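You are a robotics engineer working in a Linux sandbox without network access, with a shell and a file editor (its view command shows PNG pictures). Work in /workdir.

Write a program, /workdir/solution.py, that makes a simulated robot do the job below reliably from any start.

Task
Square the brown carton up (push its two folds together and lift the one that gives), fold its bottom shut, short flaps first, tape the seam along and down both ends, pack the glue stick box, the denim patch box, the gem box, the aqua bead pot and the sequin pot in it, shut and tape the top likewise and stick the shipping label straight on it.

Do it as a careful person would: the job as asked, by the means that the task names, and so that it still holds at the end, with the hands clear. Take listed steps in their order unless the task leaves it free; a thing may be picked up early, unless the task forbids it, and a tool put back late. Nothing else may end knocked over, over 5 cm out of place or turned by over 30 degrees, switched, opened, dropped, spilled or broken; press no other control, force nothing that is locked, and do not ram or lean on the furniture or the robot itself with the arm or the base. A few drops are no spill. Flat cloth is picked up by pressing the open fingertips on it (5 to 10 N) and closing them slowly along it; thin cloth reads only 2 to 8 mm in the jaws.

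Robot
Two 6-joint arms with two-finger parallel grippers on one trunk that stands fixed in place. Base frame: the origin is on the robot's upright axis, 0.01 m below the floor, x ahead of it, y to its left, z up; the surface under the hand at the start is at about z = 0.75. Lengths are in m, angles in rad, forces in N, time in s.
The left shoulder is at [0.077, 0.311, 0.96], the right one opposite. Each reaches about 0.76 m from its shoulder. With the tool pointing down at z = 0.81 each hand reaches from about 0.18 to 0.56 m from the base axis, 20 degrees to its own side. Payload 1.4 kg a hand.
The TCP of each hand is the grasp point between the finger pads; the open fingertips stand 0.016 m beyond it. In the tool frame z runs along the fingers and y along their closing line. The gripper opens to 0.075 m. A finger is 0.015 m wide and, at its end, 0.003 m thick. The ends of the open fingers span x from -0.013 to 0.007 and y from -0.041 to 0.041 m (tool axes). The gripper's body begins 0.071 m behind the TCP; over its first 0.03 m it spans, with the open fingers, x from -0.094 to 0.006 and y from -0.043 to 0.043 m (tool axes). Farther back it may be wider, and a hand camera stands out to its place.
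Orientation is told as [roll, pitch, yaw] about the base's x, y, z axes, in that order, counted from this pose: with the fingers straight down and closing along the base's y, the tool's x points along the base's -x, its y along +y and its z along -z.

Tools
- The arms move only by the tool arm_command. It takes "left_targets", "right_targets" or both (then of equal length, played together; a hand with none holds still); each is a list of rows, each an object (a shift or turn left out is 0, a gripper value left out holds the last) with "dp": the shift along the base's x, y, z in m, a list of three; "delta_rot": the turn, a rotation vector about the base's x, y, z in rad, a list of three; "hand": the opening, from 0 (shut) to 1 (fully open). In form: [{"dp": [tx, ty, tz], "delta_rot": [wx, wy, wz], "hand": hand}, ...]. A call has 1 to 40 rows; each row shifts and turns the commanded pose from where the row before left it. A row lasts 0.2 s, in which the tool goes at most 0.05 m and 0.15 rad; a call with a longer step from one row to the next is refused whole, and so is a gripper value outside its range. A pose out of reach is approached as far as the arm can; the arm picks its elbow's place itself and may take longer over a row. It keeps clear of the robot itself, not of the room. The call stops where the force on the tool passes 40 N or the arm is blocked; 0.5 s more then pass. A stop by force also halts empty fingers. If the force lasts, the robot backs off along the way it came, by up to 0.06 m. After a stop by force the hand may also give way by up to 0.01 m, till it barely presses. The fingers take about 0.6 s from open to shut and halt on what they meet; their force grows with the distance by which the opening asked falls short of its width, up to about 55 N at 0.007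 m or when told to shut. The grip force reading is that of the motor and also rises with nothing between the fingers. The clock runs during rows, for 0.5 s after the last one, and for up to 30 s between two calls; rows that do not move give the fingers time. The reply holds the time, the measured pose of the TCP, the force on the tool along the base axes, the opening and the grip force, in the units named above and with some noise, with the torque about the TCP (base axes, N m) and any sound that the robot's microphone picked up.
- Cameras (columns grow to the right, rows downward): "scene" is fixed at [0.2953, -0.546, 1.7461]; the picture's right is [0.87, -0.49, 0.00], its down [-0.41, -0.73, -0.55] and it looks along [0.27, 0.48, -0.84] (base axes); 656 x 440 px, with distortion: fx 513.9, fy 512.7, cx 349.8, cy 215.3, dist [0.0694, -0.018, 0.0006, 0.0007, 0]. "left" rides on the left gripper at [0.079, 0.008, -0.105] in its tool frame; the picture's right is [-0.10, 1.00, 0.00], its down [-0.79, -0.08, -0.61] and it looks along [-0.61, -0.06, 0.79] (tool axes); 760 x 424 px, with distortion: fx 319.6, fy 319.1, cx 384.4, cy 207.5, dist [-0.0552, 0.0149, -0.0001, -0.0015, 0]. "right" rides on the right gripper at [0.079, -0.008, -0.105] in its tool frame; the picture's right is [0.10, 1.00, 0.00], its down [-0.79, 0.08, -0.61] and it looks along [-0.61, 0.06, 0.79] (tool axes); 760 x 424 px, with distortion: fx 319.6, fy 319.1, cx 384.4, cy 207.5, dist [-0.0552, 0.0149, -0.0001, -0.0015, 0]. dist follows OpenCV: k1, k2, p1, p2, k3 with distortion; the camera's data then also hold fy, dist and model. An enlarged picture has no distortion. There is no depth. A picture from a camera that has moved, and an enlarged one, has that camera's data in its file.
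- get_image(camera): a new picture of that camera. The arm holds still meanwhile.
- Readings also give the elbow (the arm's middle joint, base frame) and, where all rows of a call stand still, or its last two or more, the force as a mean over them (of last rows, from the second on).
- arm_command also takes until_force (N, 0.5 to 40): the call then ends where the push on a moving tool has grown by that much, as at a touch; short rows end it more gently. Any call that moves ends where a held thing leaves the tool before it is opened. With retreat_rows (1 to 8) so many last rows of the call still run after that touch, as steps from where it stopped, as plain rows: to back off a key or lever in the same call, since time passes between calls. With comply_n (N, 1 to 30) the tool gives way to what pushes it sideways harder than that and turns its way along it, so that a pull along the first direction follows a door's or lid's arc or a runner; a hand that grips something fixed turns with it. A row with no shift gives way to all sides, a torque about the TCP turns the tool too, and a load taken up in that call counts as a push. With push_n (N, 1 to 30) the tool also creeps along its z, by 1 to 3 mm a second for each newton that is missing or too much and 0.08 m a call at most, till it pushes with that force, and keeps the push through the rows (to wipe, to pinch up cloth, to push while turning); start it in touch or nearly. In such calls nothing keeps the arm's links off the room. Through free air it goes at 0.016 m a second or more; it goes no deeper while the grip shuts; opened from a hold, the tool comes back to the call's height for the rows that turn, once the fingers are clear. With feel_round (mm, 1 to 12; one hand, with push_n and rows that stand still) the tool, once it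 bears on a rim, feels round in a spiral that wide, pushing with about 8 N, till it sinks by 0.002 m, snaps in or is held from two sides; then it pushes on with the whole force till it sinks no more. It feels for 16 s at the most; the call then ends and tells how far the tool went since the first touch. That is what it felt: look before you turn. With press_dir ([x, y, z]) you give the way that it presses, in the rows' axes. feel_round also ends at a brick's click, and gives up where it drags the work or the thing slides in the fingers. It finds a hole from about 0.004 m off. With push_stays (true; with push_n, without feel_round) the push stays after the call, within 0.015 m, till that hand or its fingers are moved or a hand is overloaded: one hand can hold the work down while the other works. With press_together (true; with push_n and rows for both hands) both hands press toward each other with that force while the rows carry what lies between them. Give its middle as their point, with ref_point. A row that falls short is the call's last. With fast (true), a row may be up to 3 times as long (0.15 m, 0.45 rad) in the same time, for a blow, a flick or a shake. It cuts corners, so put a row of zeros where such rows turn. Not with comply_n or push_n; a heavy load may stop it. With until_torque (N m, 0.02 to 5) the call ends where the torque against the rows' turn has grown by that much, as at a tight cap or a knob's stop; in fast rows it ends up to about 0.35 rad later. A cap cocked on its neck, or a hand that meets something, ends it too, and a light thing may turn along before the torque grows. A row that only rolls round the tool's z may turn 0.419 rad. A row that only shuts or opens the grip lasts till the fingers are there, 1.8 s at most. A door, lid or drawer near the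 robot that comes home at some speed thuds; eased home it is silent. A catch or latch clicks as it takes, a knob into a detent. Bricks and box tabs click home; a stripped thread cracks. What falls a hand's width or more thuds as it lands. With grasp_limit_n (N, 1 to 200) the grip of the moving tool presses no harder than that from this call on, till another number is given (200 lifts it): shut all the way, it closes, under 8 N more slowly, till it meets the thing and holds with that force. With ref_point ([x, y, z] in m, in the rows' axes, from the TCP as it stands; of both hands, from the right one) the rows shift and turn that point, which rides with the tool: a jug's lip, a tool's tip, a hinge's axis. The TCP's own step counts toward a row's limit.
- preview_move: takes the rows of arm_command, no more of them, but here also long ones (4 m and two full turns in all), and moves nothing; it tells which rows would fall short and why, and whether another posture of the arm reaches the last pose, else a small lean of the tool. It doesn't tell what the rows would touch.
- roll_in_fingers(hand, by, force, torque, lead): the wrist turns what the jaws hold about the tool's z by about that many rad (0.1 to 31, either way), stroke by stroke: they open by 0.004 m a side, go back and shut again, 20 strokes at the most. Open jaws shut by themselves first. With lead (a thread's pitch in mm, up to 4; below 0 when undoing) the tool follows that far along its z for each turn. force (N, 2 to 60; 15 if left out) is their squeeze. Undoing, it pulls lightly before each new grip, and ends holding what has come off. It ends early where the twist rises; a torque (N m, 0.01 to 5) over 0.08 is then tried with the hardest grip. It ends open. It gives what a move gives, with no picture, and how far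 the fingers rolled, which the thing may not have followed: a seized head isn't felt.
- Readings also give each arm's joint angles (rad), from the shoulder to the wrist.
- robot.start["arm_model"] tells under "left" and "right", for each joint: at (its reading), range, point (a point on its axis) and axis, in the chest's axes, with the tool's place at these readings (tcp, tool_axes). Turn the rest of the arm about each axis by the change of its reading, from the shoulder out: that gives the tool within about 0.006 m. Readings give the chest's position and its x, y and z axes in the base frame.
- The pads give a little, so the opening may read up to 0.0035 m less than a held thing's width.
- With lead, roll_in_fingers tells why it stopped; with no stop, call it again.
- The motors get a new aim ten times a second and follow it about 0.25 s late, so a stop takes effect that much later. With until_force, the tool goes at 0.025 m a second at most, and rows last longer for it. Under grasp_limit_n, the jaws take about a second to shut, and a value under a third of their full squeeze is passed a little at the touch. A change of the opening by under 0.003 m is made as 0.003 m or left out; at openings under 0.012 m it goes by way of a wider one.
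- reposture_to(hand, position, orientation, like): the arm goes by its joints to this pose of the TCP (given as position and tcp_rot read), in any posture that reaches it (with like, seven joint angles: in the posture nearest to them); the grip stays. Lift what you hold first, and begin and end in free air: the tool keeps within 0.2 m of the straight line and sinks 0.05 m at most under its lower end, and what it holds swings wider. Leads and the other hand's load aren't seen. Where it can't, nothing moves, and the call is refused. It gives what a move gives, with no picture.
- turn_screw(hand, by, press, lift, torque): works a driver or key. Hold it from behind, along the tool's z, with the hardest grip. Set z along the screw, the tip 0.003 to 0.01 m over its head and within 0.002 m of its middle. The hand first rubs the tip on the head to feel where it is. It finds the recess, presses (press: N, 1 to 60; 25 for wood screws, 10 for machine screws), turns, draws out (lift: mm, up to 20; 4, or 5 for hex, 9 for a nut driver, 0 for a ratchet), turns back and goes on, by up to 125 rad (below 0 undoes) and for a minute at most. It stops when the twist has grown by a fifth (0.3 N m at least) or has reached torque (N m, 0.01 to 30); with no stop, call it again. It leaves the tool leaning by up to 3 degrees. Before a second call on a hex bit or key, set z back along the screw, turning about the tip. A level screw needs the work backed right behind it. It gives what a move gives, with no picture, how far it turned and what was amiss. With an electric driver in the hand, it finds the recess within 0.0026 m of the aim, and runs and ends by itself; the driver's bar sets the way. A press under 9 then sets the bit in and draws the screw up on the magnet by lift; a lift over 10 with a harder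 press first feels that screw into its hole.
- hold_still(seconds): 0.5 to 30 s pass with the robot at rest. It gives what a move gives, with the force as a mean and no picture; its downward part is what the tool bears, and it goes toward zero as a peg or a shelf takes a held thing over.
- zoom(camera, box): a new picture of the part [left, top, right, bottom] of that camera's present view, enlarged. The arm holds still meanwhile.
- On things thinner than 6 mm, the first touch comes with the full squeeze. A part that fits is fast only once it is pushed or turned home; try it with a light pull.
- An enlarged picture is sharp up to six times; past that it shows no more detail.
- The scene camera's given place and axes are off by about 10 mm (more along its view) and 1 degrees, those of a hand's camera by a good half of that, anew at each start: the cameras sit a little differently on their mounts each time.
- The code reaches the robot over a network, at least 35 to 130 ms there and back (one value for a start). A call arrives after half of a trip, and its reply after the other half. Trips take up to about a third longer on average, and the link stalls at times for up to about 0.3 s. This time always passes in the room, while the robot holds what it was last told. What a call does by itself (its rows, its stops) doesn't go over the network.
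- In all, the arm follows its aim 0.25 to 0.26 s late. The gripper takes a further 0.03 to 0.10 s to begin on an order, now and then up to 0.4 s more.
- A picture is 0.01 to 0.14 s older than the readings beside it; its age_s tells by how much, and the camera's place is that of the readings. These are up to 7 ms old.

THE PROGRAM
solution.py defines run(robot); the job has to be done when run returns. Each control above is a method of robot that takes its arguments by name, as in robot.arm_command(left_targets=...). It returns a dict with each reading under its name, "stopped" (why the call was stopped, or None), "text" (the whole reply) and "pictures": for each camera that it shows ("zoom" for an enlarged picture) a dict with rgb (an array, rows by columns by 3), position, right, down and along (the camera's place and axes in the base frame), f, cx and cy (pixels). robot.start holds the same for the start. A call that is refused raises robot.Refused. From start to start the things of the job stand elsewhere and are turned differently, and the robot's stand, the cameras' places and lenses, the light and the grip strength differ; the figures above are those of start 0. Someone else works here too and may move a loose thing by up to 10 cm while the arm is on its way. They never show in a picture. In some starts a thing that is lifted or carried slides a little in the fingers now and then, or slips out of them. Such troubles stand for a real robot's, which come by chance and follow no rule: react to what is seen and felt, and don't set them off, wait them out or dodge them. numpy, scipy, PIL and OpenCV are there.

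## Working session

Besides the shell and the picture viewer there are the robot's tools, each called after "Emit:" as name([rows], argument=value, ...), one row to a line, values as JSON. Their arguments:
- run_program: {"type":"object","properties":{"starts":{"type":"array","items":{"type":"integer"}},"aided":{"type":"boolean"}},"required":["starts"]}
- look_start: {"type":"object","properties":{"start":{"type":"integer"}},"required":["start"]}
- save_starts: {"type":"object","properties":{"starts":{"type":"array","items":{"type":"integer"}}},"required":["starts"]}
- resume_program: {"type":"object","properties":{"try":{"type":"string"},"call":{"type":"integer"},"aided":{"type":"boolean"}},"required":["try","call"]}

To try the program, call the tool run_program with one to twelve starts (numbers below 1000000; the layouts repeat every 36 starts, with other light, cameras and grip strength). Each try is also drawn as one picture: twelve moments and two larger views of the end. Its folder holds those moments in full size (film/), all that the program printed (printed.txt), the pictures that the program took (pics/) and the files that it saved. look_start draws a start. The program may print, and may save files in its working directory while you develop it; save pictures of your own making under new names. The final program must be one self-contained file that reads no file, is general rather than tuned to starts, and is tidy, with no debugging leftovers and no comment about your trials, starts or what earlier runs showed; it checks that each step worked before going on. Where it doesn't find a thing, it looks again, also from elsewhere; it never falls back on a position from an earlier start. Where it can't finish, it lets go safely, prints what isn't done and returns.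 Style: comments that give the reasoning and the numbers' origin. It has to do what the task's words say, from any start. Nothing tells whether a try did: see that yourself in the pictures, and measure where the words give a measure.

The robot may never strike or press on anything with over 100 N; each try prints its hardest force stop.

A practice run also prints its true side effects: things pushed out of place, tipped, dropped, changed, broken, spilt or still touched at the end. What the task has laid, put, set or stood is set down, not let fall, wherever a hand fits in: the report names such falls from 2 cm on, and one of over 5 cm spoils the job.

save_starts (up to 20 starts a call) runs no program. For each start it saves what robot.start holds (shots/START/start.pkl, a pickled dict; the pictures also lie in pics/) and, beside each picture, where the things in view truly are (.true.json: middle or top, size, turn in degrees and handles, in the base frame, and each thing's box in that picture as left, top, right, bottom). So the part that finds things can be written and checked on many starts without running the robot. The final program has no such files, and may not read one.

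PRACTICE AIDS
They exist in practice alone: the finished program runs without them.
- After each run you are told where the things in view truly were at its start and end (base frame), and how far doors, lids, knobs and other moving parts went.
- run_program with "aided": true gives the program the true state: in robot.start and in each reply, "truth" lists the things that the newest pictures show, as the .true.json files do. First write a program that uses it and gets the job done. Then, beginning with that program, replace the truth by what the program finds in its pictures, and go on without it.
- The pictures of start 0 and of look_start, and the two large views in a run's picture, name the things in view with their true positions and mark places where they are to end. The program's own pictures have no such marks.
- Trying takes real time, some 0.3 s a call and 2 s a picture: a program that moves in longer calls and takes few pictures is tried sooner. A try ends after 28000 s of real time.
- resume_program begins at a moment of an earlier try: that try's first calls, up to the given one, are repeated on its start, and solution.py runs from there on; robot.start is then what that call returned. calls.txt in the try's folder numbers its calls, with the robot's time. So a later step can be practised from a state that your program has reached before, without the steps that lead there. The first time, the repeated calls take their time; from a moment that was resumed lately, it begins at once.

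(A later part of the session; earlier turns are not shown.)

```bash
cd /workdir && cat dev/k65*.py
```

```text
# ----------------------------------------------------------------------------
# Finding the things of the job
# ----------------------------------------------------------------------------
ITEM_COLOURS = dict(zip(ITEMS, (GREEN, PURPLE, PINK | RED, BLUE, YELLOW)))


def look_of_item(name):
    """Upright, a box is told by the white field on it and a pot by its white lid."""
    (long, wide, high), colour = ITEM_SIZES[name], ITEM_COLOURS[ITEM_OF[name]]
    parts, pattern = SHAPES[name].corners(), [(patch(0.7 * long, 0.4 * wide, high), colour)]
    if "pot" in name and name.endswith(ON_ITS_SIDE):
        parts = convex(Pose(high / 2 * EZ, rot(EX, np.pi / 2)) @ ring(long / 2 - 0.001, (-wide / 2, wide / 2)))
    elif "pot" in name:
        parts = convex(ring(long / 2, vec(0, 0.008) + (high - 0.008) * (name in ITEMS)), ring(long / 2 - 0.002, (0, high)))
        if name in ITEMS:
            pattern = [(patch(long / 2, long / 2, high), WHITE), (ring(long / 4, 0.004), colour)]
    elif name in ITEMS:
        rim = colour | CARDBOARD * (colour == YELLOW)  # from afar a thin yellow rim blurs into the board
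        return (convex(border(0.88 * long, 0.58 * wide, high)), WHITE, all_but(WHITE),
                [(border(long - 0.005, wide - 0.008, high), rim), (patch(0.8 * long, 0.4 * wide, high), WHITE)])
    return parts, colour | WHITE | DARK, CARDBOARD | TABLETOP, pattern


# What each thing looks like: its telling parts, the colours inside and outside their outline, and a pattern to search for.
# From afar the glue stick box's thin yellow rim blurs into the board, so it is sought last.
LOOKS = {
    GUN: (convex(ring(0.037, 0.052), GUN_HANDLE.corners()[0]), RED, all_but(RED),
          [(ring(0.022, 0.052), RED), (ring(0.046, 0.052), CARDBOARD), (GUN_HANDLE.pose @ patch(0.11, 0.008, 0), RED)]),
    FEEDER: (convex(LABEL_ON_FEEDER @ LABEL_CORNERS), WHITE, DARK | TABLETOP | BLUE,
             [(LABEL_ON_FEEDER @ border(0.1, 0.062, 0), WHITE), (border(0.11, 0.11, 0.01), DARK | BLUE)]),
    BOARD: (BOARD_SHAPE.corners(), CARDBOARD, TABLETOP, [(border(0.28, 0.17, 0.004), BROWN), (border(0.32, 0.21, 0.004), TABLETOP)]),
    **{name: look_of_item(name) for name in ITEM_SIZES}}
GOOD_FIT = 0.45


def sight(bench, name, views, near, reach=None):
    """Where and how well the views show a thing, if at all: about at the pose `near`, or within `reach` of that point."""
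    parts, inside, outside, pattern = LOOKS[name]
    others = bench.carton.boxes() + bench.things(set(bench.places) - {name, BOARD})
    for _ in range(3 if reach else 1):
        place = search(views, pattern, planar(*near[:2], bench.table + 0.004, 0), reach, np.arange(-180, 180, 10) * DEG, others) if reach else near
        foot = vec(*place.p[:2], bench.table)
        on_board = name in ITEM_SIZES and bench.things([BOARD]).distance(foot) < 0.001
        place, quality = fit_place(views, parts, Pose(foot + on_board * BOARD_HEIGHT * EZ, place.R), inside, outside, others)
        # From close by much of a thing is in shade, so less is asked where it only has to be confirmed.
        if quality > (GOOD_FIT if reach or length(place.p - near.p) > 0.006 else 0.25):
            return place, quality
        others += SHAPES[name].at(place)  # something that only looks like it
    return None, 0


def locate(bench, names, views, near, reach=None):
    """Note the place of the one among `names` that the views show best. Returns whether they show any."""
    name, place, quality = max(((name, *sight(bench, name, views, near, reach)) for name in names), key=lambda fit: fit[2])
    if quality:
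        bench.places[name] = place
    return quality > 0


def locate_flat_carton(bench, views, height):
    """The same for the flat carton, which also tells the table's height if that is known only within `height`."""
    flat, long, wide = Carton(Pose((0, SHORT / 2, CARD))), 2 * (HINGE[0] + FLAP), LONG + SHORT
    pattern = [(patch(long - 0.03, wide - 0.03, 0.008), BROWN), (border(long + 0.03, wide + 0.03, 0), TABLETOP)]
    others = bench.things(bench.places)
    place = search(views, pattern, Pose((0.5, 0, bench.table)), 0.5, np.arange(-90, 90, 5) * DEG, others)
    place, quality = fit_place(views, flat.boxes().corners(), place, CARDBOARD, TABLETOP, others, height)
    if quality > GOOD_FIT:
        bench.table, bench.carton = place.p[2], flat.changed(place @ flat.pose)
    return quality > GOOD_FIT


def map_table(bench, views, features):
    """The table's front edge, and boxes round all else that is on it."""
    known = bench.carton.boxes() + bench.things(bench.places)
    colours = [colours_beside(view, known) for view in views]
    cells = vec(np.arange(0.1, 0.9, 0.01)[:, None], np.arange(-0.8, 0.8, 0.01), bench.table)
    bare, covered = [agreement(views, colours, cells, wanted) for wanted in (TABLETOP, all_but(TABLETOP))]
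    # The edge is the line behind which most of the bare table lies, and least else.
    edges = planar(*grid(np.arange(0.1, 0.4, 0.005), [0], [bench.table], np.arange(-15, 16) * DEG))
    bench.edge = max(edges, key=lambda edge: (bare - covered)[:35][(edge.inv() @ cells[:35])[..., 0] > 0].sum())
    taken = ndimage.binary_opening((bare < 0.1) & (covered > 0.3) & ((bench.edge.inv() @ cells)[..., 0] > 0.02), np.ones((3, 3)))
    # Cloth lies up to 0.09 high. What is taller shows by its features.
    tall = features[(features[:, 2] > bench.table + 0.06) & (length(features - (0.6, 0, bench.table)) < 0.8) & (features[:, 0] > 0.4)]
    points = np.vstack([cells[taken] + 0.05 * EZ, tall[(length(tall[:, None] - tall) < 0.05).sum(1) > 4]])
    # What is white all along the table's end is a wall.
    white = cells[0, (agreement(views, colours, cells, WHITE | DARK)[25:55] > 0.6).mean(0) > 0.5, 1]
    walls = Boxes.spanning(*[(0, 1.2, *sorted((beyond[np.abs(beyond).argmin()], 2 * beyond[0])), 0, 2)
                             for beyond in (white[white > 0.55], white[white < -0.55]) if len(beyond) > 3])
    points = points[((known + walls).distance(points * (1, 1, 0) + bench.table * EZ) > 0.02) & (points[:, 0] < 0.9)]
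    block = np.unique(np.floor((points[:, 1:] - (0, bench.table)) / 0.1), axis=0, return_inverse=True)[1].ravel()
    parts = [points[block == k] for k in np.unique(block)]
    bench.clutter = walls + Boxes.spanning(*[np.c_[part.min(0) - (0.005, 0.01, 0.05), part.max(0) + (0.02, 0.01, 0.04)]
                                             for part in parts if length(part[:, :2]).min() < 0.87])


def survey(bench):
    views, features = calibrate(bench)
    bench.gains = {side: white_balance(views[SIDES.index(side)::2], bench.table) for side in SIDES}
    for view in views:
        name_colours(view, bench.gains[view.side])
    for turn in (15 * DEG, -15 * DEG, None):
        bench.places, missing = {}, CARTON
        if locate_flat_carton(bench, views, 0.02):
            missing = " and the ".join(name for name in (GUN, FEEDER, BOARD, *ITEMS) if not locate(bench, [name], views, (0.5, 0), 0.7))
        if not missing:
            return map_table(bench, views, features)
        require(turn, f"the {missing} can't be seen")
        for q in SURVEY[1:7]:
            bench.travel({side: tool_pose(side, q + (turn, 0, 0, 0, 0, turn)) for side in SIDES})
            views += bench.views()


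# Directions from which the hands look at something: first these, and if that isn't enough, the next.
VIEWPOINTS = [{side: vec(x, -MIRROR[side] * y, 1) for side in SIDES} for x, y in ((-0.5, 0.7), (-0.6, 0.15), (0, 1.2))]


def look_about(bench, near, eyes, reach):
    """Views of the table about a point, by the hands that needn't go farther than half the `reach` to the other side."""
    return bench.look(vec(*near[:2], bench.table), {side: eyes[side] for side in SIDES if MIRROR[side] * near[1] < reach / 2}, 0.36)


def find(bench, name, near):
    """Look for a thing, first near a point and then all over the table."""
    views = []
    for eyes, reach in zip(VIEWPOINTS, (0.2, 0.4, 0.7)):
        views += look_about(bench, near, eyes, reach)
        if locate(bench, [name], views, near, reach):
            return
    raise Failed(f"the {name} can't be seen")


def beside_carton(bench):
    """What may be mistaken for cardboard or hide it: the other things, the hands' loads and the wooden floor."""
    floor = Boxes.spanning((-0.5, 0, -1, 1, -0.01, 0)).at(bench.edge)
    loads = [SHAPES[name].at(bench.arms.pose(side) @ pose) for side, (name, pose, _) in bench.held.items()]
    return sum(loads, bench.things(bench.places) + floor)


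def fit_carton(bench, views, guess, leeway=1.0, colours=CARDBOARD):
    """The carton as the views show it, starting from a guess, and how well that fits."""
    def state(x):
        carton = guess.sheared(guess.corner + x[3])
        return Carton(carton.pose.turned(x[2] * EZ, guess.middle.p).shifted(vec(*x[:2], 0)), carton.corner, guess.flaps + free * x[4:].reshape(2, 4))

    # Flaps that are turned in keep the carton square. Those that it rests on and those that are shut stay as they are.
    shear = 0.3 if guess.flaps.max() < 40 * DEG else 0.03
    free = (guess.flaps < vec(89.5, 60, 89.5, 60) * DEG) & np.array([[guess.up != TOP], [guess.up != BOTTOM]]) & (not guess.is_flat)
    x, quality = fit_outline(views, lambda x: state(x).boxes().corners(), np.r_[leeway * vec(0.03, 0.03, 0.25, shear), [0.15 * leeway**0.5] * 8],
                             colours, all_but(colours), beside_carton(bench), (30, 20, 12, 7, 4, 4)[2 * (leeway < 1):])
    return state(x), quality


def measure_short_flaps(views, carton):
    """The open carton with its upper short flaps where their free edges show most contrast; folded in, they are no part of its outline."""
    end, angles, half = carton.up, np.arange(-80, 126, 2) * DEG, SHORT / 2 - 0.003
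    rim = np.vstack([vec(FLAP, half * np.linspace(-0.85, 0.85, 20), 0), vec(*grid(np.linspace(0.03, FLAP - 0.008, 7), (-half, half)), 0)])
    out = 0.006 * np.where(rim[:, :1] == FLAP, EX, np.sign(rim) * EY)
    for wall in 2 * SHORT_WALLS:
        frames = carton.flap_frames()[end, wall] @ Pose(R=rot(-EY, angles - carton.flaps[end, wall]))
        points, others, score = frames[:, None, None] @ np.array([rim - out, rim + out]), carton.boxes()[np.arange(12) != 4 + 4 * end + wall], 0
        for view in views:
            pixels = view.project(points)
            shade = np.log(sample(cv2.blur(view.rgb, (3, 3)), pixels, 0) + 15.0)
            colours = sample(view.colours, pixels, HIDDEN)
            contrast = np.minimum(np.abs(shade[:, 0] - shade[:, 1]).max(-1) / 0.3, 1) * (colours[:, 0] & (CARDBOARD | MIXED) > 0)
            in_sight = (colours != HIDDEN).all(1) & ~others.hide(view.pose.p, points[:, 0])
            score += (in_sight * np.clip(length(pixels[:, 0] - pixels[:, 1]) / 4 - 0.5, 0, 1) * (contrast - 0.4)).sum(1)
        score = ndimage.gaussian_filter1d(score, 1.5) - 3 * np.minimum(np.abs(angles - carton.flaps[end, wall]), 1)
        carton = carton.changed(flaps={(end, wall): angles[score.argmax()]})
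    return carton


def seek_carton(bench, views, guess):
    """Fits for a carton that is about as guessed, but may be anywhere near, turned, and sheared while it is open."""
    foot = Pose(vec(*guess.middle.p[:2], bench.table))
    for shape in [guess] + [guess.sheared(60 * DEG)] * int(guess.flaps.max() < 40 * DEG and guess.corner > 70 * DEG):
        pattern = [(0.97 * (shape.boxes().balls(0.025)[:, :3] - foot.p), CARDBOARD)]
        place = search(views, pattern, foot, 0.35, np.arange(-90, 90, 10) * DEG, beside_carton(bench))
        for turn in np.arange(0, 180, 30) * DEG:
            yield fit_carton(bench, views, shape.changed(Pose(place.p, rot(EZ, wrap(place.yaw + turn, np.pi))) @ foot.inv() @ shape.pose))


def find_carton(bench, *other_guesses):
    """Look at the carton. If it isn't as expected, it may be as one of the other guesses; a second look has to confirm that."""
    views, guesses = [], (bench.carton, *other_guesses)
    for eyes in VIEWPOINTS:
        views += bench.look(bench.carton.middle.p, {side: eyes[side] for side in SIDES if side not in bench.held}, 0.42)
        carton, quality = fit_carton(bench, views, bench.carton)
        if quality < 0.72:
            other = max((fit for guess in guesses for fit in seek_carton(bench, views, guess)), key=lambda fit: fit[1])
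            carton, quality = other if other[1] > quality + 0.03 else (carton, quality)
        if carton.is_open:
            carton, quality = fit_carton(bench, views, measure_short_flaps(views, carton), 0.3)
        as_expected = (carton.middle.gap(bench.carton.middle) < (0.04, 0.35)).all()
        if quality > 0.4:
            bench.carton = carton
        if quality > 0.6 and (as_expected or eyes is VIEWPOINTS[-1]):
            return views
    raise Failed("the carton can't be made out")


def has_moved(bench, name, sides):
    """Look from where the hands are whether a thing is still in its place, and find it again if not."""
    views = bench.views(*sides)
    if name == CARTON:
        # From so near little of the outline shows, much of it in shade, so another place counts only if it fits clearly better.
        (_, staying), (seen, moving) = [fit_carton(bench, views, bench.carton, leeway, CARDBOARD | DARK) for leeway in (0.06, 1)]
        if staying > 0.45 and (moving < staying + 0.05 or (bench.carton.middle.gap(seen.middle) < (0.012, 0.1)).all()):
            return False
        find_carton(bench)
        return True
    before = bench.places[name]
    if not locate(bench, [name], views, before):
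        find(bench, name, before.p)
        return True
    return (before.gap(bench.places[name]) > (0.004, 0.06)).any()


def approach(bench, name, what, make_plans, opening):
    """Choose a plan and bring the hands to its start; anew if the thing has been moved by the time they are there."""
    scores = []
    for look_again in (True, True, False):
        plans = make_plans()
        scores.append(min(score for score, _ in plans))
        require(scores[-1] < scores[0] + 4, f"the {name} has got to where it is hard to reach")
        plan, *details = bench.decide(what, plans)
        bench.travel({side: REST[side] for side in SIDES if side not in plan})
        bench.travel(step_of(plan, 0), opening if isinstance(opening, dict) else dict.fromkeys(plan, opening))
        if not (look_again and has_moved(bench, name, [side for side in plan if side not in bench.held])):
            return plan, *details
```

```bash
cd /workdir && cat dev/k75*.py dev/k90*.py
```

```text
# ----------------------------------------------------------------------------
# Folding the flaps
# ----------------------------------------------------------------------------
# Angles in degrees through which the jaws lead a flap. It stays at about the last.
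OUTWARD, INWARD, APART = (-18, -36, -54, -26), (17, 34, 50, 30), (-4, -14, -24, -8)
HOLD_FORCE = 12.0  # keeps the long flaps down


def plan_bend(bench, walls, angles):
    """`walls` gives, for one hand or both, the wall whose upper flap it bends."""
    carton, end = bench.carton, bench.carton.up
    states = [carton] * 2 + [carton.changed(flaps={(end, tuple(walls.values())): angle * DEG}) for angle in (*angles, angles[-1])]
    if angles[0] > 0:  # the flap's edges then square the carton
        states[3:] = [state.sheared(np.clip(state.corner, 86 * DEG, 94 * DEG)) for state in states[3:]]
    grips, cost = flap_grips(LONG if FRONT_WALL in walls.values() else SHORT)
    off = vec(np.r_[0.045, np.zeros(len(states) - 2), 0.045], 0, 0)
    options = {side: (stacked([state.flap_frames()[end, wall] for state in states]) @ grips[:, None].shifted(off), cost) for side, wall in walls.items()}
    score, plan = bench.weigh(options, dict.fromkeys(walls, FLAP_OPENING), [state.boxes() for state in states], alone=True)
    return score, (plan, states[-1])


def bend_flaps(bench, choices, angles):
    """Bend flaps in the jaws, which neither shoves nor shears the carton."""
    arms = bench.arms
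    plan, bent = approach(bench, CARTON, "bend a flap", lambda: [plan_bend(bench, walls, angles) for walls in choices], FLAP_OPENING)
    grip_flaps(bench, plan)
    bench.carton = bent
    # The crease's moment would lift that end of the carton with about 1 N.
    arms.move(step_of(plan, 2), speed=0.04, push=dict.fromkeys(plan, -3 * (angles[0] > 0) * EZ))
    arms.move({side: stroke[3:-2] for side, stroke in plan.items()}, speed=0.04)
    arms.move(step_of(plan, -2), speed=0.04, push=dict.fromkeys(plan, ZERO))
    arms.jaws(dict.fromkeys(plan, FLAP_OPENING))
    arms.move(step_of(plan, -1), speed=0.1)
    find_carton(bench)


def flap_pushes(frames):
    """Ways for shut fingertips to follow a flap's outer face through its `frames`, and their costs."""
    follow = frames[-1].turn_to(frames) * vec(0, 0.3)[:, None, None, None]
    turned = (rot(follow) @ ATTITUDES[:, None]).reshape(-1, len(frames), 3, 3)
    strokes = Pose(frames @ (0.064, 0, -CARD / 2), turned) @ Pose(-TIP)
    facing = dot(turned[..., 2], frames.R[..., 2])
    return strokes, 1 - facing.mean(-1) + excess(facing[:, -1], 0.5, -0.15)  # fingers that lie along it would end on the rim


def plan_fold(bench, depth):
    """To stay in, a short flap has to be pushed far into the carton."""
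    carton, end = bench.carton.sheared(np.pi / 2), bench.carton.up
    angles = np.linspace(carton.flaps[end, SHORT_WALLS], depth, 7)
    states = [carton.changed(flaps={(end, SHORT_WALLS): pair}) for pair in (angles[0] - 22 * DEG, *angles)]
    frames = {side: stacked([state.flap_frames()[end, wall] for state in states]) for side, wall in carton.left_to_right(SHORT_WALLS).items()}
    boxes = [state.boxes() for state in states[1:2] + states[1:]]
    pushes = {side: vec(0, 0, 2, 3, 4, 4.5, 5, 6)[:, None] * frames[side].R[..., 2] for side in SIDES}  # the crease yields at 4.8 N
    score, plan = bench.weigh({side: flap_pushes(frames[side]) for side in SIDES}, dict.fromkeys(SIDES, 0), boxes, pushes=pushes)
    return score, (plan, pushes, carton.changed(flaps={(end, SHORT_WALLS): 85 * DEG}))


def fold_pair(bench, depth):
    """Fold both short flaps at once, so that the two pushes cancel and the carton stays where it is."""
    arms = bench.arms
    plan, pushes, folded = approach(bench, CARTON, "fold the short flaps", lambda: [plan_fold(bench, depth)], 0)
    before = bench.carton
    for k in range(1, len(plan[LEFT])):
        arms.move(step_of(plan, k), speed=0.06, push=step_of(pushes, k))
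        if k > 1 and sum((arms.aim[side].p - arms.pose(side).p) @ unit(pushes[side][k]) for side in SIDES) > 0.035:
            break  # a long flap is in their way
    else:
        bench.carton = folded
        bench.wait(30)
    arms.move({side: plan[side][k:0:-1] for side in SIDES}, speed=0.1, push=dict.fromkeys(SIDES, ZERO))
    find_carton(bench, before)


def near_and_far(carton):
    return sorted(LONG_WALLS, key=lambda wall: -carton.walls().p[wall] @ carton.lid.R[:, 1])


def shutting(carton, wall, side, count, bracing):
    """The carton's states as a hand shuts a long flap and presses it down, that hand's ways, and both hands' pushes.

    The other hand has hold of the carton, bears down on it with the force `bracing` and pushes back.
    """
    angles = np.linspace(carton.flaps[carton.up, wall], 89 * DEG, count)
    states = [carton.changed(flaps={(carton.up, wall): angle}) for angle in np.r_[angles[0] - 25 * DEG, angles, angles[-1]]]
    frames = stacked([state.flap_frames()[carton.up, wall] for state in states])
    push = np.r_[0, 0, 4, [7.5] * (count - 2), HOLD_FORCE][:, None] * frames.R[..., 2]  # the crease yields at 7.5 N
    return states[1:2] + states[1:], flap_pushes(frames), {side: push, OTHER[side]: push * (-0.9, -0.9, 0) - bracing * EZ}


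def plan_tuck(bench):
    """The left jaws start the far long flap, while the right tip holds its short flap down: 10 degrees proud, it would jam."""
    end, (near, wall), short = bench.carton.up, near_and_far(bench.carton), bench.carton.left_to_right(SHORT_WALLS)[RIGHT]
    carton = bench.carton.changed(flaps={(end, short): 95 * DEG})
    states = [carton] * 2 + [carton.changed(flaps={(end, wall): max(angle * DEG, carton.flaps[end, wall])}) for angle in (18, 36)]
    grips, cost = flap_grips(LONG)
    folds = stacked([state.flap_frames()[end, wall] for state in states]) @ grips[:, None].shifted(np.outer((0.045, 0, 0, 0), EX))
    # The grip has to leave the right hand room for shutting the near flap next.
    later, (ways, costs), pushes = shutting(states[-1], near, RIGHT, 4, 3)
    score, plan = bench.weigh({LEFT: (folds[:, np.r_[0:4, [3] * 6]], cost), RIGHT: (ways[:, np.r_[[0] * 4, 0:6]], costs)}, {LEFT: 0.02, RIGHT: 0},
                              [state.boxes() for state in states + later], pushes={side: np.pad(push, ((4, 0), (0, 0))) for side, push in pushes.items()})
    across, attitude = grid((-0.04, -0.025, 0.025, 0.04), range(len(ATTITUDES)))
    tips = carton.flap_frames()[end, short] @ vec(0.052, across[:, None], -CARD / 2)
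    holds = Pose(tips, ATTITUDES[attitude, None]) @ Pose(-TIP - np.outer((0.11, 0, 0, 0, 0.055, 0.11), EZ))
    order = np.r_[0:4, 3, 3]
    more, plan = bench.weigh({LEFT: (plan[LEFT][None, order], 0), RIGHT: (holds, 0.3 * tilt(ATTITUDES[attitude]) ** 2)},
                             {LEFT: 0.02, RIGHT: 0}, [states[k].boxes() for k in order])
    return max(score, more), (plan, states[-1])


def shut_flap(bench, wall, side):
    """Push a long flap shut and keep it pressed down."""
    arms = bench.arms
    states, ways, pushes = shutting(bench.carton, wall, side, 13, -arms.push[OTHER[side]][2])
    plan = bench.choose("shut a long flap", {side: ways}, {side: 0}, [state.boxes() for state in states], pushes=pushes)
    bench.travel(step_of(plan, 0), {side: 0})
    for k in range(1, len(states) - 1):
        arms.move(step_of(plan, k), speed=0.05, push=step_of(pushes, k))
        # A tip that trails slides toward the crease, where it needs ever more force.
        if k < len(states) - 3:
            arms.settle(side, tolerance=0.004, tries=2)
        require(length(arms.pose(side).p - arms.aim[side].p) < 0.018, "the fingertip slid off its place on a long flap")
    arms.press({side: -HOLD_FORCE * EZ})
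    bench.carton = states[-1]


def fold_long_flaps(bench):
    arms, end = bench.arms, bench.carton.up
    plan, tucked = approach(bench, CARTON, "fold a long flap", lambda: [plan_tuck(bench)], {LEFT: FLAP_OPENING, RIGHT: 0})
    before, (near, far) = bench.carton, near_and_far(bench.carton)
    arms.move({RIGHT: plan[RIGHT][1]}, speed=0.05, push={RIGHT: -1.5 * EZ})
    grip_flaps(bench, {LEFT: plan[LEFT]})
    arms.move({LEFT: plan[LEFT][2:4]}, speed=0.04, push={LEFT: -3 * EZ})
    arms.move({RIGHT: plan[RIGHT][-1]}, speed=0.1, push={RIGHT: ZERO})
    bench.carton = tucked
    shut_flap(bench, near, RIGHT)
    arms.move({LEFT: plan[LEFT][2]}, speed=0.05, push={LEFT: ZERO})
    arms.jaws({LEFT: FLAP_OPENING})
    bench.carton = bench.carton.changed(flaps={(end, far): max(16 * DEG, before.flaps[end, far])})
    arms.move({LEFT: plan[LEFT][2].shifted(0.05 * bench.carton.flap_frames().R[end, far, :, 0])}, speed=0.1)
    shut_flap(bench, far, LEFT)
    bench.wait(20)
    bench.carton = before.changed(flaps={(end, LONG_WALLS): 53 * DEG})
    arms.move({side: arms.aim[side].shifted(0.065 * EZ - 0.03 * before.walls().R[wall, :, 2])
               for side, wall in zip(SIDES, (far, near))}, speed=0.06, push=dict.fromkeys(SIDES, ZERO))
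    find_carton(bench, before)


# ----------------------------------------------------------------------------
# The label
# ----------------------------------------------------------------------------
LABEL_OPENING, LABEL_GRIP, LABEL_PRESS = 0.025, 25.0, 6.0
LABEL_BITE = 0.014  # so far the jaws reach over the 0.024 that stand out from the feeder
LABEL_PITCH = 15 * DEG  # level fingers would bring the wrist onto the table
LABEL_HANG = LABEL_LONG - LABEL_BITE
HANGING_LABEL = Boxes.spanning((-0.04, 0.05, -0.035, 0.035, -0.004, 0.004)).at(Pose(-0.02 * EZ, rot(EY, 25 * DEG)))
# The label droops from the jaws. It lands on its far edge, and the jaws come down round that edge by these angles.
LAYING = vec(45, 32, 20, 10, 4) * DEG


def laying_stroke(goal, tips):
    """The fingertips' poses `tips` on the label, led to where the label lies at `goal`, and then drawn off it."""
    arc = vec(LABEL_HANG * (1 - 0.99 * np.cos(LAYING)), 0, 0.99 * LABEL_HANG * np.sin(LAYING))
    off = np.r_[np.zeros(len(arc)), 1][:, None] * (0.008 * EZ - 0.03 * tips.R[..., None, :, 2])
    return goal @ Pose(tips.p[..., None, :] + np.vstack([arc, arc[-1]]) + off, (rot(EY, 20 * DEG) @ tips.R)[..., None, :, :]) @ Pose(-TIP)


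def label_places(bench):
    """Lengthwise on a long flap, clear of the seam."""
    return [bench.carton.lid @ planar(0, y, 0, turn) for y in (-0.044, 0.044) for turn in (0, np.pi)]


def plan_taking_label(bench):
    """The best scored plan for taking the label in a grip with which it can also be laid."""
    slant, face = grid(np.arange(-50, 51, 5) * DEG, (-1, 1))
    tips = Pose(vec(LABEL_BITE - LABEL_LONG / 2, -0.022 * np.sin(slant), 0), rot(EZ, slant) @ axes(EX, face[:, None] * EY))
    pitched = Pose(tips.p, rot(EY, LABEL_PITCH) @ tips.R)[:, None].shifted([(-0.04, 0, 0.004), ZERO, (-0.015, 0, 0.075)])
    taking, plans = bench.places[FEEDER] @ LABEL_ON_FEEDER @ pitched @ Pose(-TIP), []
    for goal in label_places(bench):
        laying = laying_stroke(goal, tips)
        strokes = Pose(np.hstack([taking.p, laying.p]), np.hstack([taking.R, laying.R]))
        plans.append(bench.weigh({RIGHT: (strokes, 2 * slant**2)}, {RIGHT: 0.012}, touched=(CARTON, FEEDER), alone=True))
    return min(plans, key=lambda scored: scored[0])


def dabs(goal, places, opening):
    """Ways for the left hand to come down, go over and onto each of the places along the label and rise again, and their costs."""
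    tips = goal @ vec(np.pad(np.repeat(places, 2), 1, "edge"), 0, np.r_[0.045, np.tile((0.022, 0), len(places)), 0.045])
    crosswise = ATTITUDES[:, 2, 1] ** 2 + (ATTITUDES[..., 1] @ goal.R[:, 0]) ** 2
    return Pose(tips, ATTITUDES[:, None]) @ Pose(-TIP), tilt(ATTITUDES) ** 2 + (opening > 0) * 100 * crosswise


def plan_laying(bench, goal):
    bench, stroke = bench.supposing(load=dict.fromkeys(SIDES, NO_BALLS)), laying_stroke(goal, bench.label_grip)
    score, plan = bench.weigh({RIGHT: (stroke[None], 0)}, {RIGHT: 0.012}, alone=True)
    more, hold = bench.weigh({RIGHT: (stroke[None, [-2] * 6 + [-1] * 2], 0), LEFT: dabs(goal, (0.042, 0.018, -0.006), 0)},
                             {RIGHT: 0.012, LEFT: 0}, pushes={LEFT: -LABEL_PRESS * EZ})
    return score + more, (plan, goal, hold[LEFT])


def grip_on_label(bench, hand):
    tips = (bench.places[FEEDER] @ LABEL_ON_FEEDER).inv() @ hand @ Pose(TIP)
    return Pose(tips.p * (1, 1, 0), rot(-EY, LABEL_PITCH) @ tips.R)


def rate_labelling(bench):
    score, plan = plan_taking_label(bench)
    holding = bench.supposing(label_grip=grip_on_label(bench, plan[RIGHT][1]))
    return score + min(plan_laying(holding, goal)[0] for goal in label_places(bench))


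def measure_feeder(bench):
    """The feeder's place, height included, as the label on it shows it from three sides."""
    for may_have_moved in (True, False):
        label = bench.places[FEEDER] @ LABEL_ON_FEEDER
        views = sum((bench.look(label.p, {RIGHT: label.R @ eye}, 0.24) for eye in ((-0.7, 0.7, 1), (-0.7, -0.7, 1), (-1, 0, 0.5))), [])
        place, quality = fit_place(views, LOOKS[FEEDER][0], bench.places[FEEDER], *LOOKS[FEEDER][1:3], height=0.004)
        if quality > GOOD_FIT:
            return place
        require(may_have_moved, "the label can't be made out on its feeder")
        find(bench, FEEDER, bench.places[FEEDER].p)


def take_label(bench):
    """Pinch the label off its feeder."""
    arms, label = bench.arms, bench.places[FEEDER] @ LABEL_ON_FEEDER
    stroke = bench.decide("take the label", [plan_taking_label(bench)])[RIGHT]
    bench.travel({RIGHT: stroke[0]}, {RIGHT: LABEL_OPENING})
    arms.move({RIGHT: stroke[0].toward(stroke[1], 0.5)}, speed=0.04)
    arms.settle(RIGHT)
    arms.move({RIGHT: stroke[1]}, speed=0.03)
    arms.settle(RIGHT, tries=2)
    arms.jaws({RIGHT: 0}, grasp_limit_n=LABEL_GRIP)
    grip = grip_on_label(bench, arms.pose(RIGHT))
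    arms.move({RIGHT: stroke[2]}, speed=0.04)
    # In the jaws the label is edge-on to the camera and too thin to feel, but the feeder shows whether it is gone.
    view, = bench.views(RIGHT)
    require((sample(view.colours, view.project(label @ patch(0.05, 0.055, 0)), HIDDEN) == WHITE).mean() < 0.3, "the label stayed on its feeder")
    bench.label_grip, bench.load[RIGHT] = grip, HANGING_LABEL.at(stroke[1].inv() @ label).balls()


def dab(bench, stroke):
    """Press spot by spot, since rubbing would drag the carton along. The last press stays."""
    for k in range(1, len(stroke) - 1, 2):
        bench.arms.move({LEFT: stroke[max(k - 2, 1):k + 1:2]}, speed=0.06, push={LEFT: ZERO})
        bench.arms.move({LEFT: stroke[k + 1]}, speed=0.03, push={LEFT: -LABEL_PRESS * EZ})


def lay_label(bench):
    """Bring the label from its feeder onto the lid. Returns its pose there."""
    arms = bench.arms
    if bench.label_grip is None:
        bench.rest(LEFT)
        bench.places[FEEDER] = measure_feeder(bench)
        if rate_labelling(bench) > 6:
            bring_carton(bench, None, rate_labelling, wish_to_stay(bench))
            bench.rest(LEFT)
            bench.places[FEEDER] = measure_feeder(bench)
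        take_label(bench)
    plan, goal, hold = approach(bench, CARTON, "stick the label on", lambda: [plan_laying(bench, goal) for goal in label_places(bench)], 0)
    stroke = plan[RIGHT]
    arms.settle(RIGHT)
    bench.label_grip, bench.load[RIGHT] = None, NO_BALLS
    arms.move({RIGHT: stroke[1:-1]}, speed=0.03)
    bench.travel({LEFT: hold[0]}, {LEFT: 0})
    dab(bench, hold)
    # The glue clings to the lower finger, which is drawn out from under the label while that is held.
    arms.move({RIGHT: stroke[-2].shifted(0.004 * EZ)}, {RIGHT: 0.012}, speed=0.01)
    arms.move({RIGHT: stroke[-1]}, speed=0.02)
    arms.move({LEFT: hold[-1]}, speed=0.06, push={LEFT: ZERO})
    return goal


def label_on_lid(bench):
    """Look at the carton for the label's pose; None if it isn't there."""
    views = find_carton(bench)
    place, quality = max((fit_place(views, convex(LABEL_CORNERS), goal, WHITE, CARDBOARD) for goal in label_places(bench)[::2]), key=lambda fit: fit[1])
    return place if quality > 0.3 else None


def stick_label(bench):
    arms = bench.arms
    goal = label_on_lid(bench) if bench.label_grip is None else None
    if goal is None:
        goal = lay_label(bench)
    bench.rest(RIGHT)
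    for opening in (0.016, 0.054):
        row = bench.choose("press the label on", {LEFT: dabs(goal, np.linspace(0.046, -0.046, 5), opening)}, {LEFT: opening})[LEFT]
        bench.travel({LEFT: row[0]}, {LEFT: opening})
        dab(bench, row)
        arms.move({LEFT: row[-1]}, speed=0.06, push={LEFT: ZERO})
    place = label_on_lid(bench)
    require(place is not None, "the label is not on the carton")
    require(abs(wrap(place.yaw - bench.carton.lid.yaw, np.pi)) < 7 * DEG, "the label is not straight")
```

```bash
cd /workdir && cat dev/k50*.py
```

```text
# ----------------------------------------------------------------------------
# The bench: what is known about the table, and moves that respect it
# ----------------------------------------------------------------------------
REST = {side: Pose((0.27, -MIRROR[side] * 0.46, 1.02), down(0, 15 * DEG)) for side in SIDES}


def leverage(name, pose):
    """Where a hand that holds a thing pushes, and with what force and where it holds it up. Only the tape gun's weight counts."""
    return (pose @ ROLLER, (GUN_WEIGHT * EZ, pose @ GUN_CENTRE)) if name == GUN else (TIP, (ZERO, ZERO))


class Bench:
    def __init__(self, robot):
        self.robot, self.arms = robot, Arms(robot)
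        self.mounts = {side: read_pose(robot.start, side).inv() @ camera_pose(robot.start["pictures"][side], side) for side in SIDES}
        self.mount_errors, self.gains = dict.fromkeys(SIDES, Pose()), {}
        self.table, self.carton = 0.75, None
        self.places = {}  # pose of each thing in SHAPES that stands on the table
        # Until the table has been surveyed, all that is low over it or far back counts as taken.
        self.clutter = Boxes.spanning((0.15, 1.2, -1, 1, 0.7, 0.845), (0.56, 1.2, -1, 1, 0.7, 1.05))
        self.edge = Pose()  # on the table's front edge, x pointing across the table
        self.load = {side: NO_BALLS for side in SIDES}
        self.gun_home, self.packed = None, set()
        self.let_go_at = ZERO  # where a hand last parted with a thing
        self.label_grip = None  # the right fingertips' pose on the label while they hold it
        self.held = {}  # for each loaded hand: the thing's name, its pose in the hand and the place that it came from

    def supposing(self, **changes):
        other = copy.copy(self)
        vars(other).update(changes)
        return other

    def without(self, thing):
        return self.supposing(places={name: place for name, place in self.places.items() if name != thing})

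    def view(self, side):
        picture = self.robot.get_image(camera=side)["pictures"][side]
        reading = {side: camera_pose(picture, side) @ self.mounts[side].inv()}
        view = View(picture, side, {k: self.arms.joints(k, reading.get(k)) for k in SIDES}, {k: self.arms.opening(k) for k in SIDES},
                    self.mounts[side] @ self.mount_errors[side])
        if side in self.gains:
            name_colours(view, self.gains[side])
        return view

    def views(self, *sides):
        self.wait(0.5)  # a picture is up to 0.14 s older than its readings, so the arms have to be at rest
        return [self.view(side) for side in sides or SIDES]

    def look(self, at, eyes, distance):
        """Views of a point, each hand's from about the direction that `eyes` gives for it."""
        azimuth, elevation, far, roll = grid(np.arange(0, 360, 20) * DEG, np.arange(15, 90, 10) * DEG, (0.8, 1, 1.2), np.arange(-180, 180, 20) * DEG)
        out = vec(np.cos(azimuth) * np.cos(elevation), np.sin(azimuth) * np.cos(elevation), np.sin(elevation))
        # The point is to show above the fingers, which fill much of the picture's lower half.
        cameras = Pose(at + out * distance * far[:, None], axes(-out, np.cross(EZ, out)) @ rot(EZ, roll) @ rot(EX, -0.2))
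        options = {}
        for side, eye in eyes.items():
            tools = cameras @ (self.mounts[side] @ self.mount_errors[side]).inv()
            detour = length(arm_posture(side, tools)[0] - arm_posture(side, self.arms.aim[side])[0])
            options[side] = tools[:, None], (10 * (1 - out @ unit(eye)) + 10 * (far - 1) ** 2 + 0.15 * detour
                                             + excess(self.obstacles().distance(tools.p), 0.09, -0.02))
        openings = {side: self.arms.width[side] if len(self.load[side]) else FULL_OPENING for side in eyes}
        self.travel(step_of(self.choose("look at the work", options, openings), 0), openings)
        return self.views(*eyes)

    def slab(self):
        return Boxes.spanning((0.15, 1.2, -1, 1, self.table - 0.1, self.table))

    def things(self, names):
        return sum((SHAPES[name].at(self.places[name]) for name in names if name in self.places), Boxes())

    def obstacles(self):
        return self.clutter + self.things(self.places) + self.slab() + (self.carton.boxes() if self.carton else Boxes())

    def arm(self, side, opening=None, push=None):
        """An arm as it is now, or with another opening or push."""
        point, burden = leverage(*self.held.get(side, (None, None))[:2])
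        return Arm(side, self.arms.width[side] if opening is None else opening, self.load[side],
                   [(self.arms.push[side] if push is None else push, point), burden], self.arms.berth)

    def free_air(self, side, opening=None):
        return Space(self.arm(side, opening), self.obstacles(), other=self.arm(OTHER[side]).at(self.arms.aim[OTHER[side]]))

    def weigh(self, options, openings, cartons=None, touched=(CARTON,), alone=False, pushes=()):
        """Score and plan: the best stroke for each hand in `options` (strokes and their costs), the hands keeping clear of each other.

        `openings` and `pushes` hold for whole strokes or step by step. `cartons` lists the carton's boxes step by step, and
        `touched` names what the fingertips may meet. With `alone`, the other hand will be out of the way.
        """
        steps = next(iter(options.values()))[0].shape[1]
        work, avoid = self.slab() + self.things(touched), self.clutter + self.things(set(self.places) - set(touched))
        scenes = [(avoid, work + boxes) if CARTON in touched else (avoid + boxes, work) for boxes in cartons or [self.carton.boxes()] * steps]
        openings, pushes = {**self.arms.width, **openings}, {**self.arms.push, **dict(pushes)}
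        arms = {side: [self.arm(side, *state) for state in zip(np.broadcast_to(openings[side], steps), np.broadcast_to(pushes[side], (steps, 3)))]
                for side in SIDES}

        def best(side, beside):
            others = [None] * steps if beside is None else map(Arm.at, arms[OTHER[side]], beside)
            index, score = best_stroke([Space(arm, *scene, other) for arm, scene, other in zip(arms[side], scenes, others)], *options[side])
            return options[side][0][index], score

        plans = []
        for first in options:
            second = OTHER[first]
            stroke, score = best(first, None if alone or second in options else [self.arms.aim[second]] * steps)
            plans.append((score, {first: stroke}))
            if second in options:
                answer, more = best(second, stroke)
                plans[-1] = score + more, {first: stroke, second: answer}
        return min(plans, key=lambda scored: scored[0])

    def decide(self, what, plans):
        score, plan = min(plans, key=lambda scored: scored[0])
        if score >= HOPELESS:
            raise Failed(f"there is no way to {what}")
        return plan

    def choose(self, what, *args, **kwargs):
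        return self.decide(what, [self.weigh(*args, **kwargs)])

    def travel(self, goals, widths=None):
        """Bring the hands to their goals through free air, one after the other. Jaws shut beforehand and open afterwards."""
        arms = self.arms
        for side, goal in goals.items():
            width = (widths or {}).get(side, arms.width[side])
            if width < arms.width[side]:
                arms.jaws({side: width})
            space = self.free_air(side)
            if OTHER[side] in list(goals)[1:] and Space(space.arm, Boxes(), other=space.other).spare(arm_posture(side, goal)[0]) < 0.01:
                self.rest(OTHER[side])
                space = self.free_air(side)
            with contextlib.suppress(Failed):
                arms.move({side: space.route(arms.aim[side], goal)})
            self.check_hold(side)
            if length(arms.aim[side].p - goal.p) > 1e-4 or (arms.pose(side).gap(goal) > (0.012, 0.06)).any():
                arms.anchor(side)
                arms.move({side: space.route(arms.aim[side], goal)})
                self.check_hold(side)
            if width > arms.width[side]:
                arms.jaws({side: width})

    def check_hold(self, side):
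        """Jaws that have lost what they held run shut."""
        if side in self.held and self.arms.opening(side) < 0.015:
            raise Failed(f"the {self.forget_hold(side)} is no longer in the {side} hand")

    def note_hold(self, side, name, pose, origin):
        self.held[side], self.load[side] = (name, pose, origin), SHAPES[name].at(pose).balls()
        self.arms.point[side], self.arms.burden[side] = leverage(name, pose)

    def forget_hold(self, side):
        self.load[side], (self.arms.point[side], self.arms.burden[side]) = NO_BALLS, leverage(None, None)
        self.let_go_at = self.arms.aim[side].p
        return self.held.pop(side)[0]

    def take(self, side, name, at, width, force):
        """From just above it, grip a thing where it is `width` wide, and lift it."""
        self.arms.move({side: self.arms.aim[side].toward(at, 0.4)}, speed=0.06)
        self.arms.settle(side)
        self.arms.move({side: at}, speed=0.05)
        self.arms.jaws({side: 0}, grasp_limit_n=force)
        require(-0.005 < self.arms.opening(side) - width < 0.006, f"the jaws missed the {name}")
        origin = self.places.pop(name)
        self.note_hold(side, name, at.inv() @ origin, origin)
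        self.arms.move({side: at.shifted(0.045 * EZ)}, speed=0.06)
        self.check_hold(side)

    def set_down(self, side, place):
        at = place @ self.held[side][1].inv()
        self.travel({side: at.shifted(0.04 * EZ)})
        self.arms.move({side: at}, speed=0.05)
        self.places[self.forget_hold(side)] = place
        self.arms.press({side: ZERO})
        self.arms.jaws({side: self.arms.opening(side) + 0.025})
        self.arms.move({side: at @ Pose(-0.06 * EZ)}, speed=0.1)

    def touch_table(self, goals):
        """Set the fingertips on the table under their goals. Returns the shifts by which it is higher than the pictures said."""
        low = {side: goal.shifted((self.table - 0.004 - (goal @ TIP)[2]) * EZ) for side, goal in goals.items()}
        self.arms.move({side: pose.shifted(0.022 * EZ) for side, pose in low.items()}, speed=0.06)
        self.arms.settle(*goals, tolerance=0.003, tries=3)
        self.arms.move(low, speed=0.04)
        return {side: np.clip((self.arms.pose(side) @ TIP)[2] - self.table, -0.004, 0.006) * EZ for side in goals}

    def withdraw(self, side):
        """Draw a hand straight away from whatever it is at, upward or backward."""
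        here = self.arms.aim[side]
        ways = unit(np.vstack([vec(*grid(*[(-1, 0, 1)] * 3)) + 0.6 * (EZ - here.R[:, 2]), EZ, -here.R[:, 2]]))
        strokes = here.shifted(ways[:, None] * np.linspace(0.01, 0.06, 6)[:, None])
        space = self.free_air(side, self.arms.opening(side))
        q, room = arm_posture(side, strokes)
        if space.spare(arm_posture(side, here)[0]) < 0.01:
            spare = np.minimum(space.spare(q), 0.01)
            merit = spare.mean(1) + 3 * spare.min(1) + np.minimum(room.min(1), 0) + 0.005 * ways @ (EZ - here.R[:, 2])
            self.arms.move({side: strokes[merit.argmax()]}, speed=0.06)

    def rest(self, *sides):
        self.travel({side: REST[side] for side in sides or SIDES})

    def wait(self, seconds):
        for part in np.diff(np.linspace(0, seconds, int(seconds // 30) + 2)):
            self.arms.reply = self.robot.hold_still(seconds=float(part))


def step_of(plan, index):
    return {side: stroke[index] for side, stroke in plan.items()}


# Joint angles in degrees, mirrored for the two arms. Between them the views cover the whole table, and
# they show the well-textured back of the room with each joint near both ends of its travel.
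SURVEY = DEG * np.array([
    (-40, -10, 95, 65, 75, -60), (-30, 0, 85, 75, 95, -75), (30, 0, 80, 75, 80, -15), (20, 20, 55, 75, 80, -15),
    (25, 10, 65, 75, 95, 55), (25, -5, 95, 70, 80, 60), (5, 0, 105, 70, 20, 55), (-40, 0, 150, 70, 15, 35),
    (-40, -20, 155, -10, 25, -45), (-35, -15, 150, -35, 65, -40), (50, -15, 150, -15, 130, 10),
    (30, 10, 160, -65, 120, -100), (45, -20, 125, 60, 145, -95), (0, -10, 100, 60, 130, 0)])


def calibrate(bench):
    """Look round with both hands and measure the errors of their readings. Returns the corrected views and the features seen."""
    arms, views = bench.arms, []

    def assume(errors):
        for side, error in zip(SIDES, errors):
            arms.sent[side] = arms.sent[side].shifted(error[12:] - ROOT_SHIFT[side])
            JOINT_ZERO[side], bench.mount_errors[side], ROOT_SHIFT[side] = error[:6], nudge(error[6:12]), error[12:]
            arms.aim[side] = arms.pose(side)

    assume(np.zeros((2, len(ARM_ERROR))))
    bench.rest()
    for q in SURVEY:
        bench.travel({side: tool_pose(side, q) for side in SIDES}, dict.fromkeys(SIDES, 0))
        views += bench.views()
    errors, features = adjust_bundle(views, bench.mounts)
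    assume(errors)
    for view in views:
        view.joints = {side: q + JOINT_ZERO[side] for side, q in view.joints.items()}
        view.pose = tool_pose(view.side, view.joints[view.side]) @ bench.mounts[view.side] @ bench.mount_errors[view.side]
    return views, features
```

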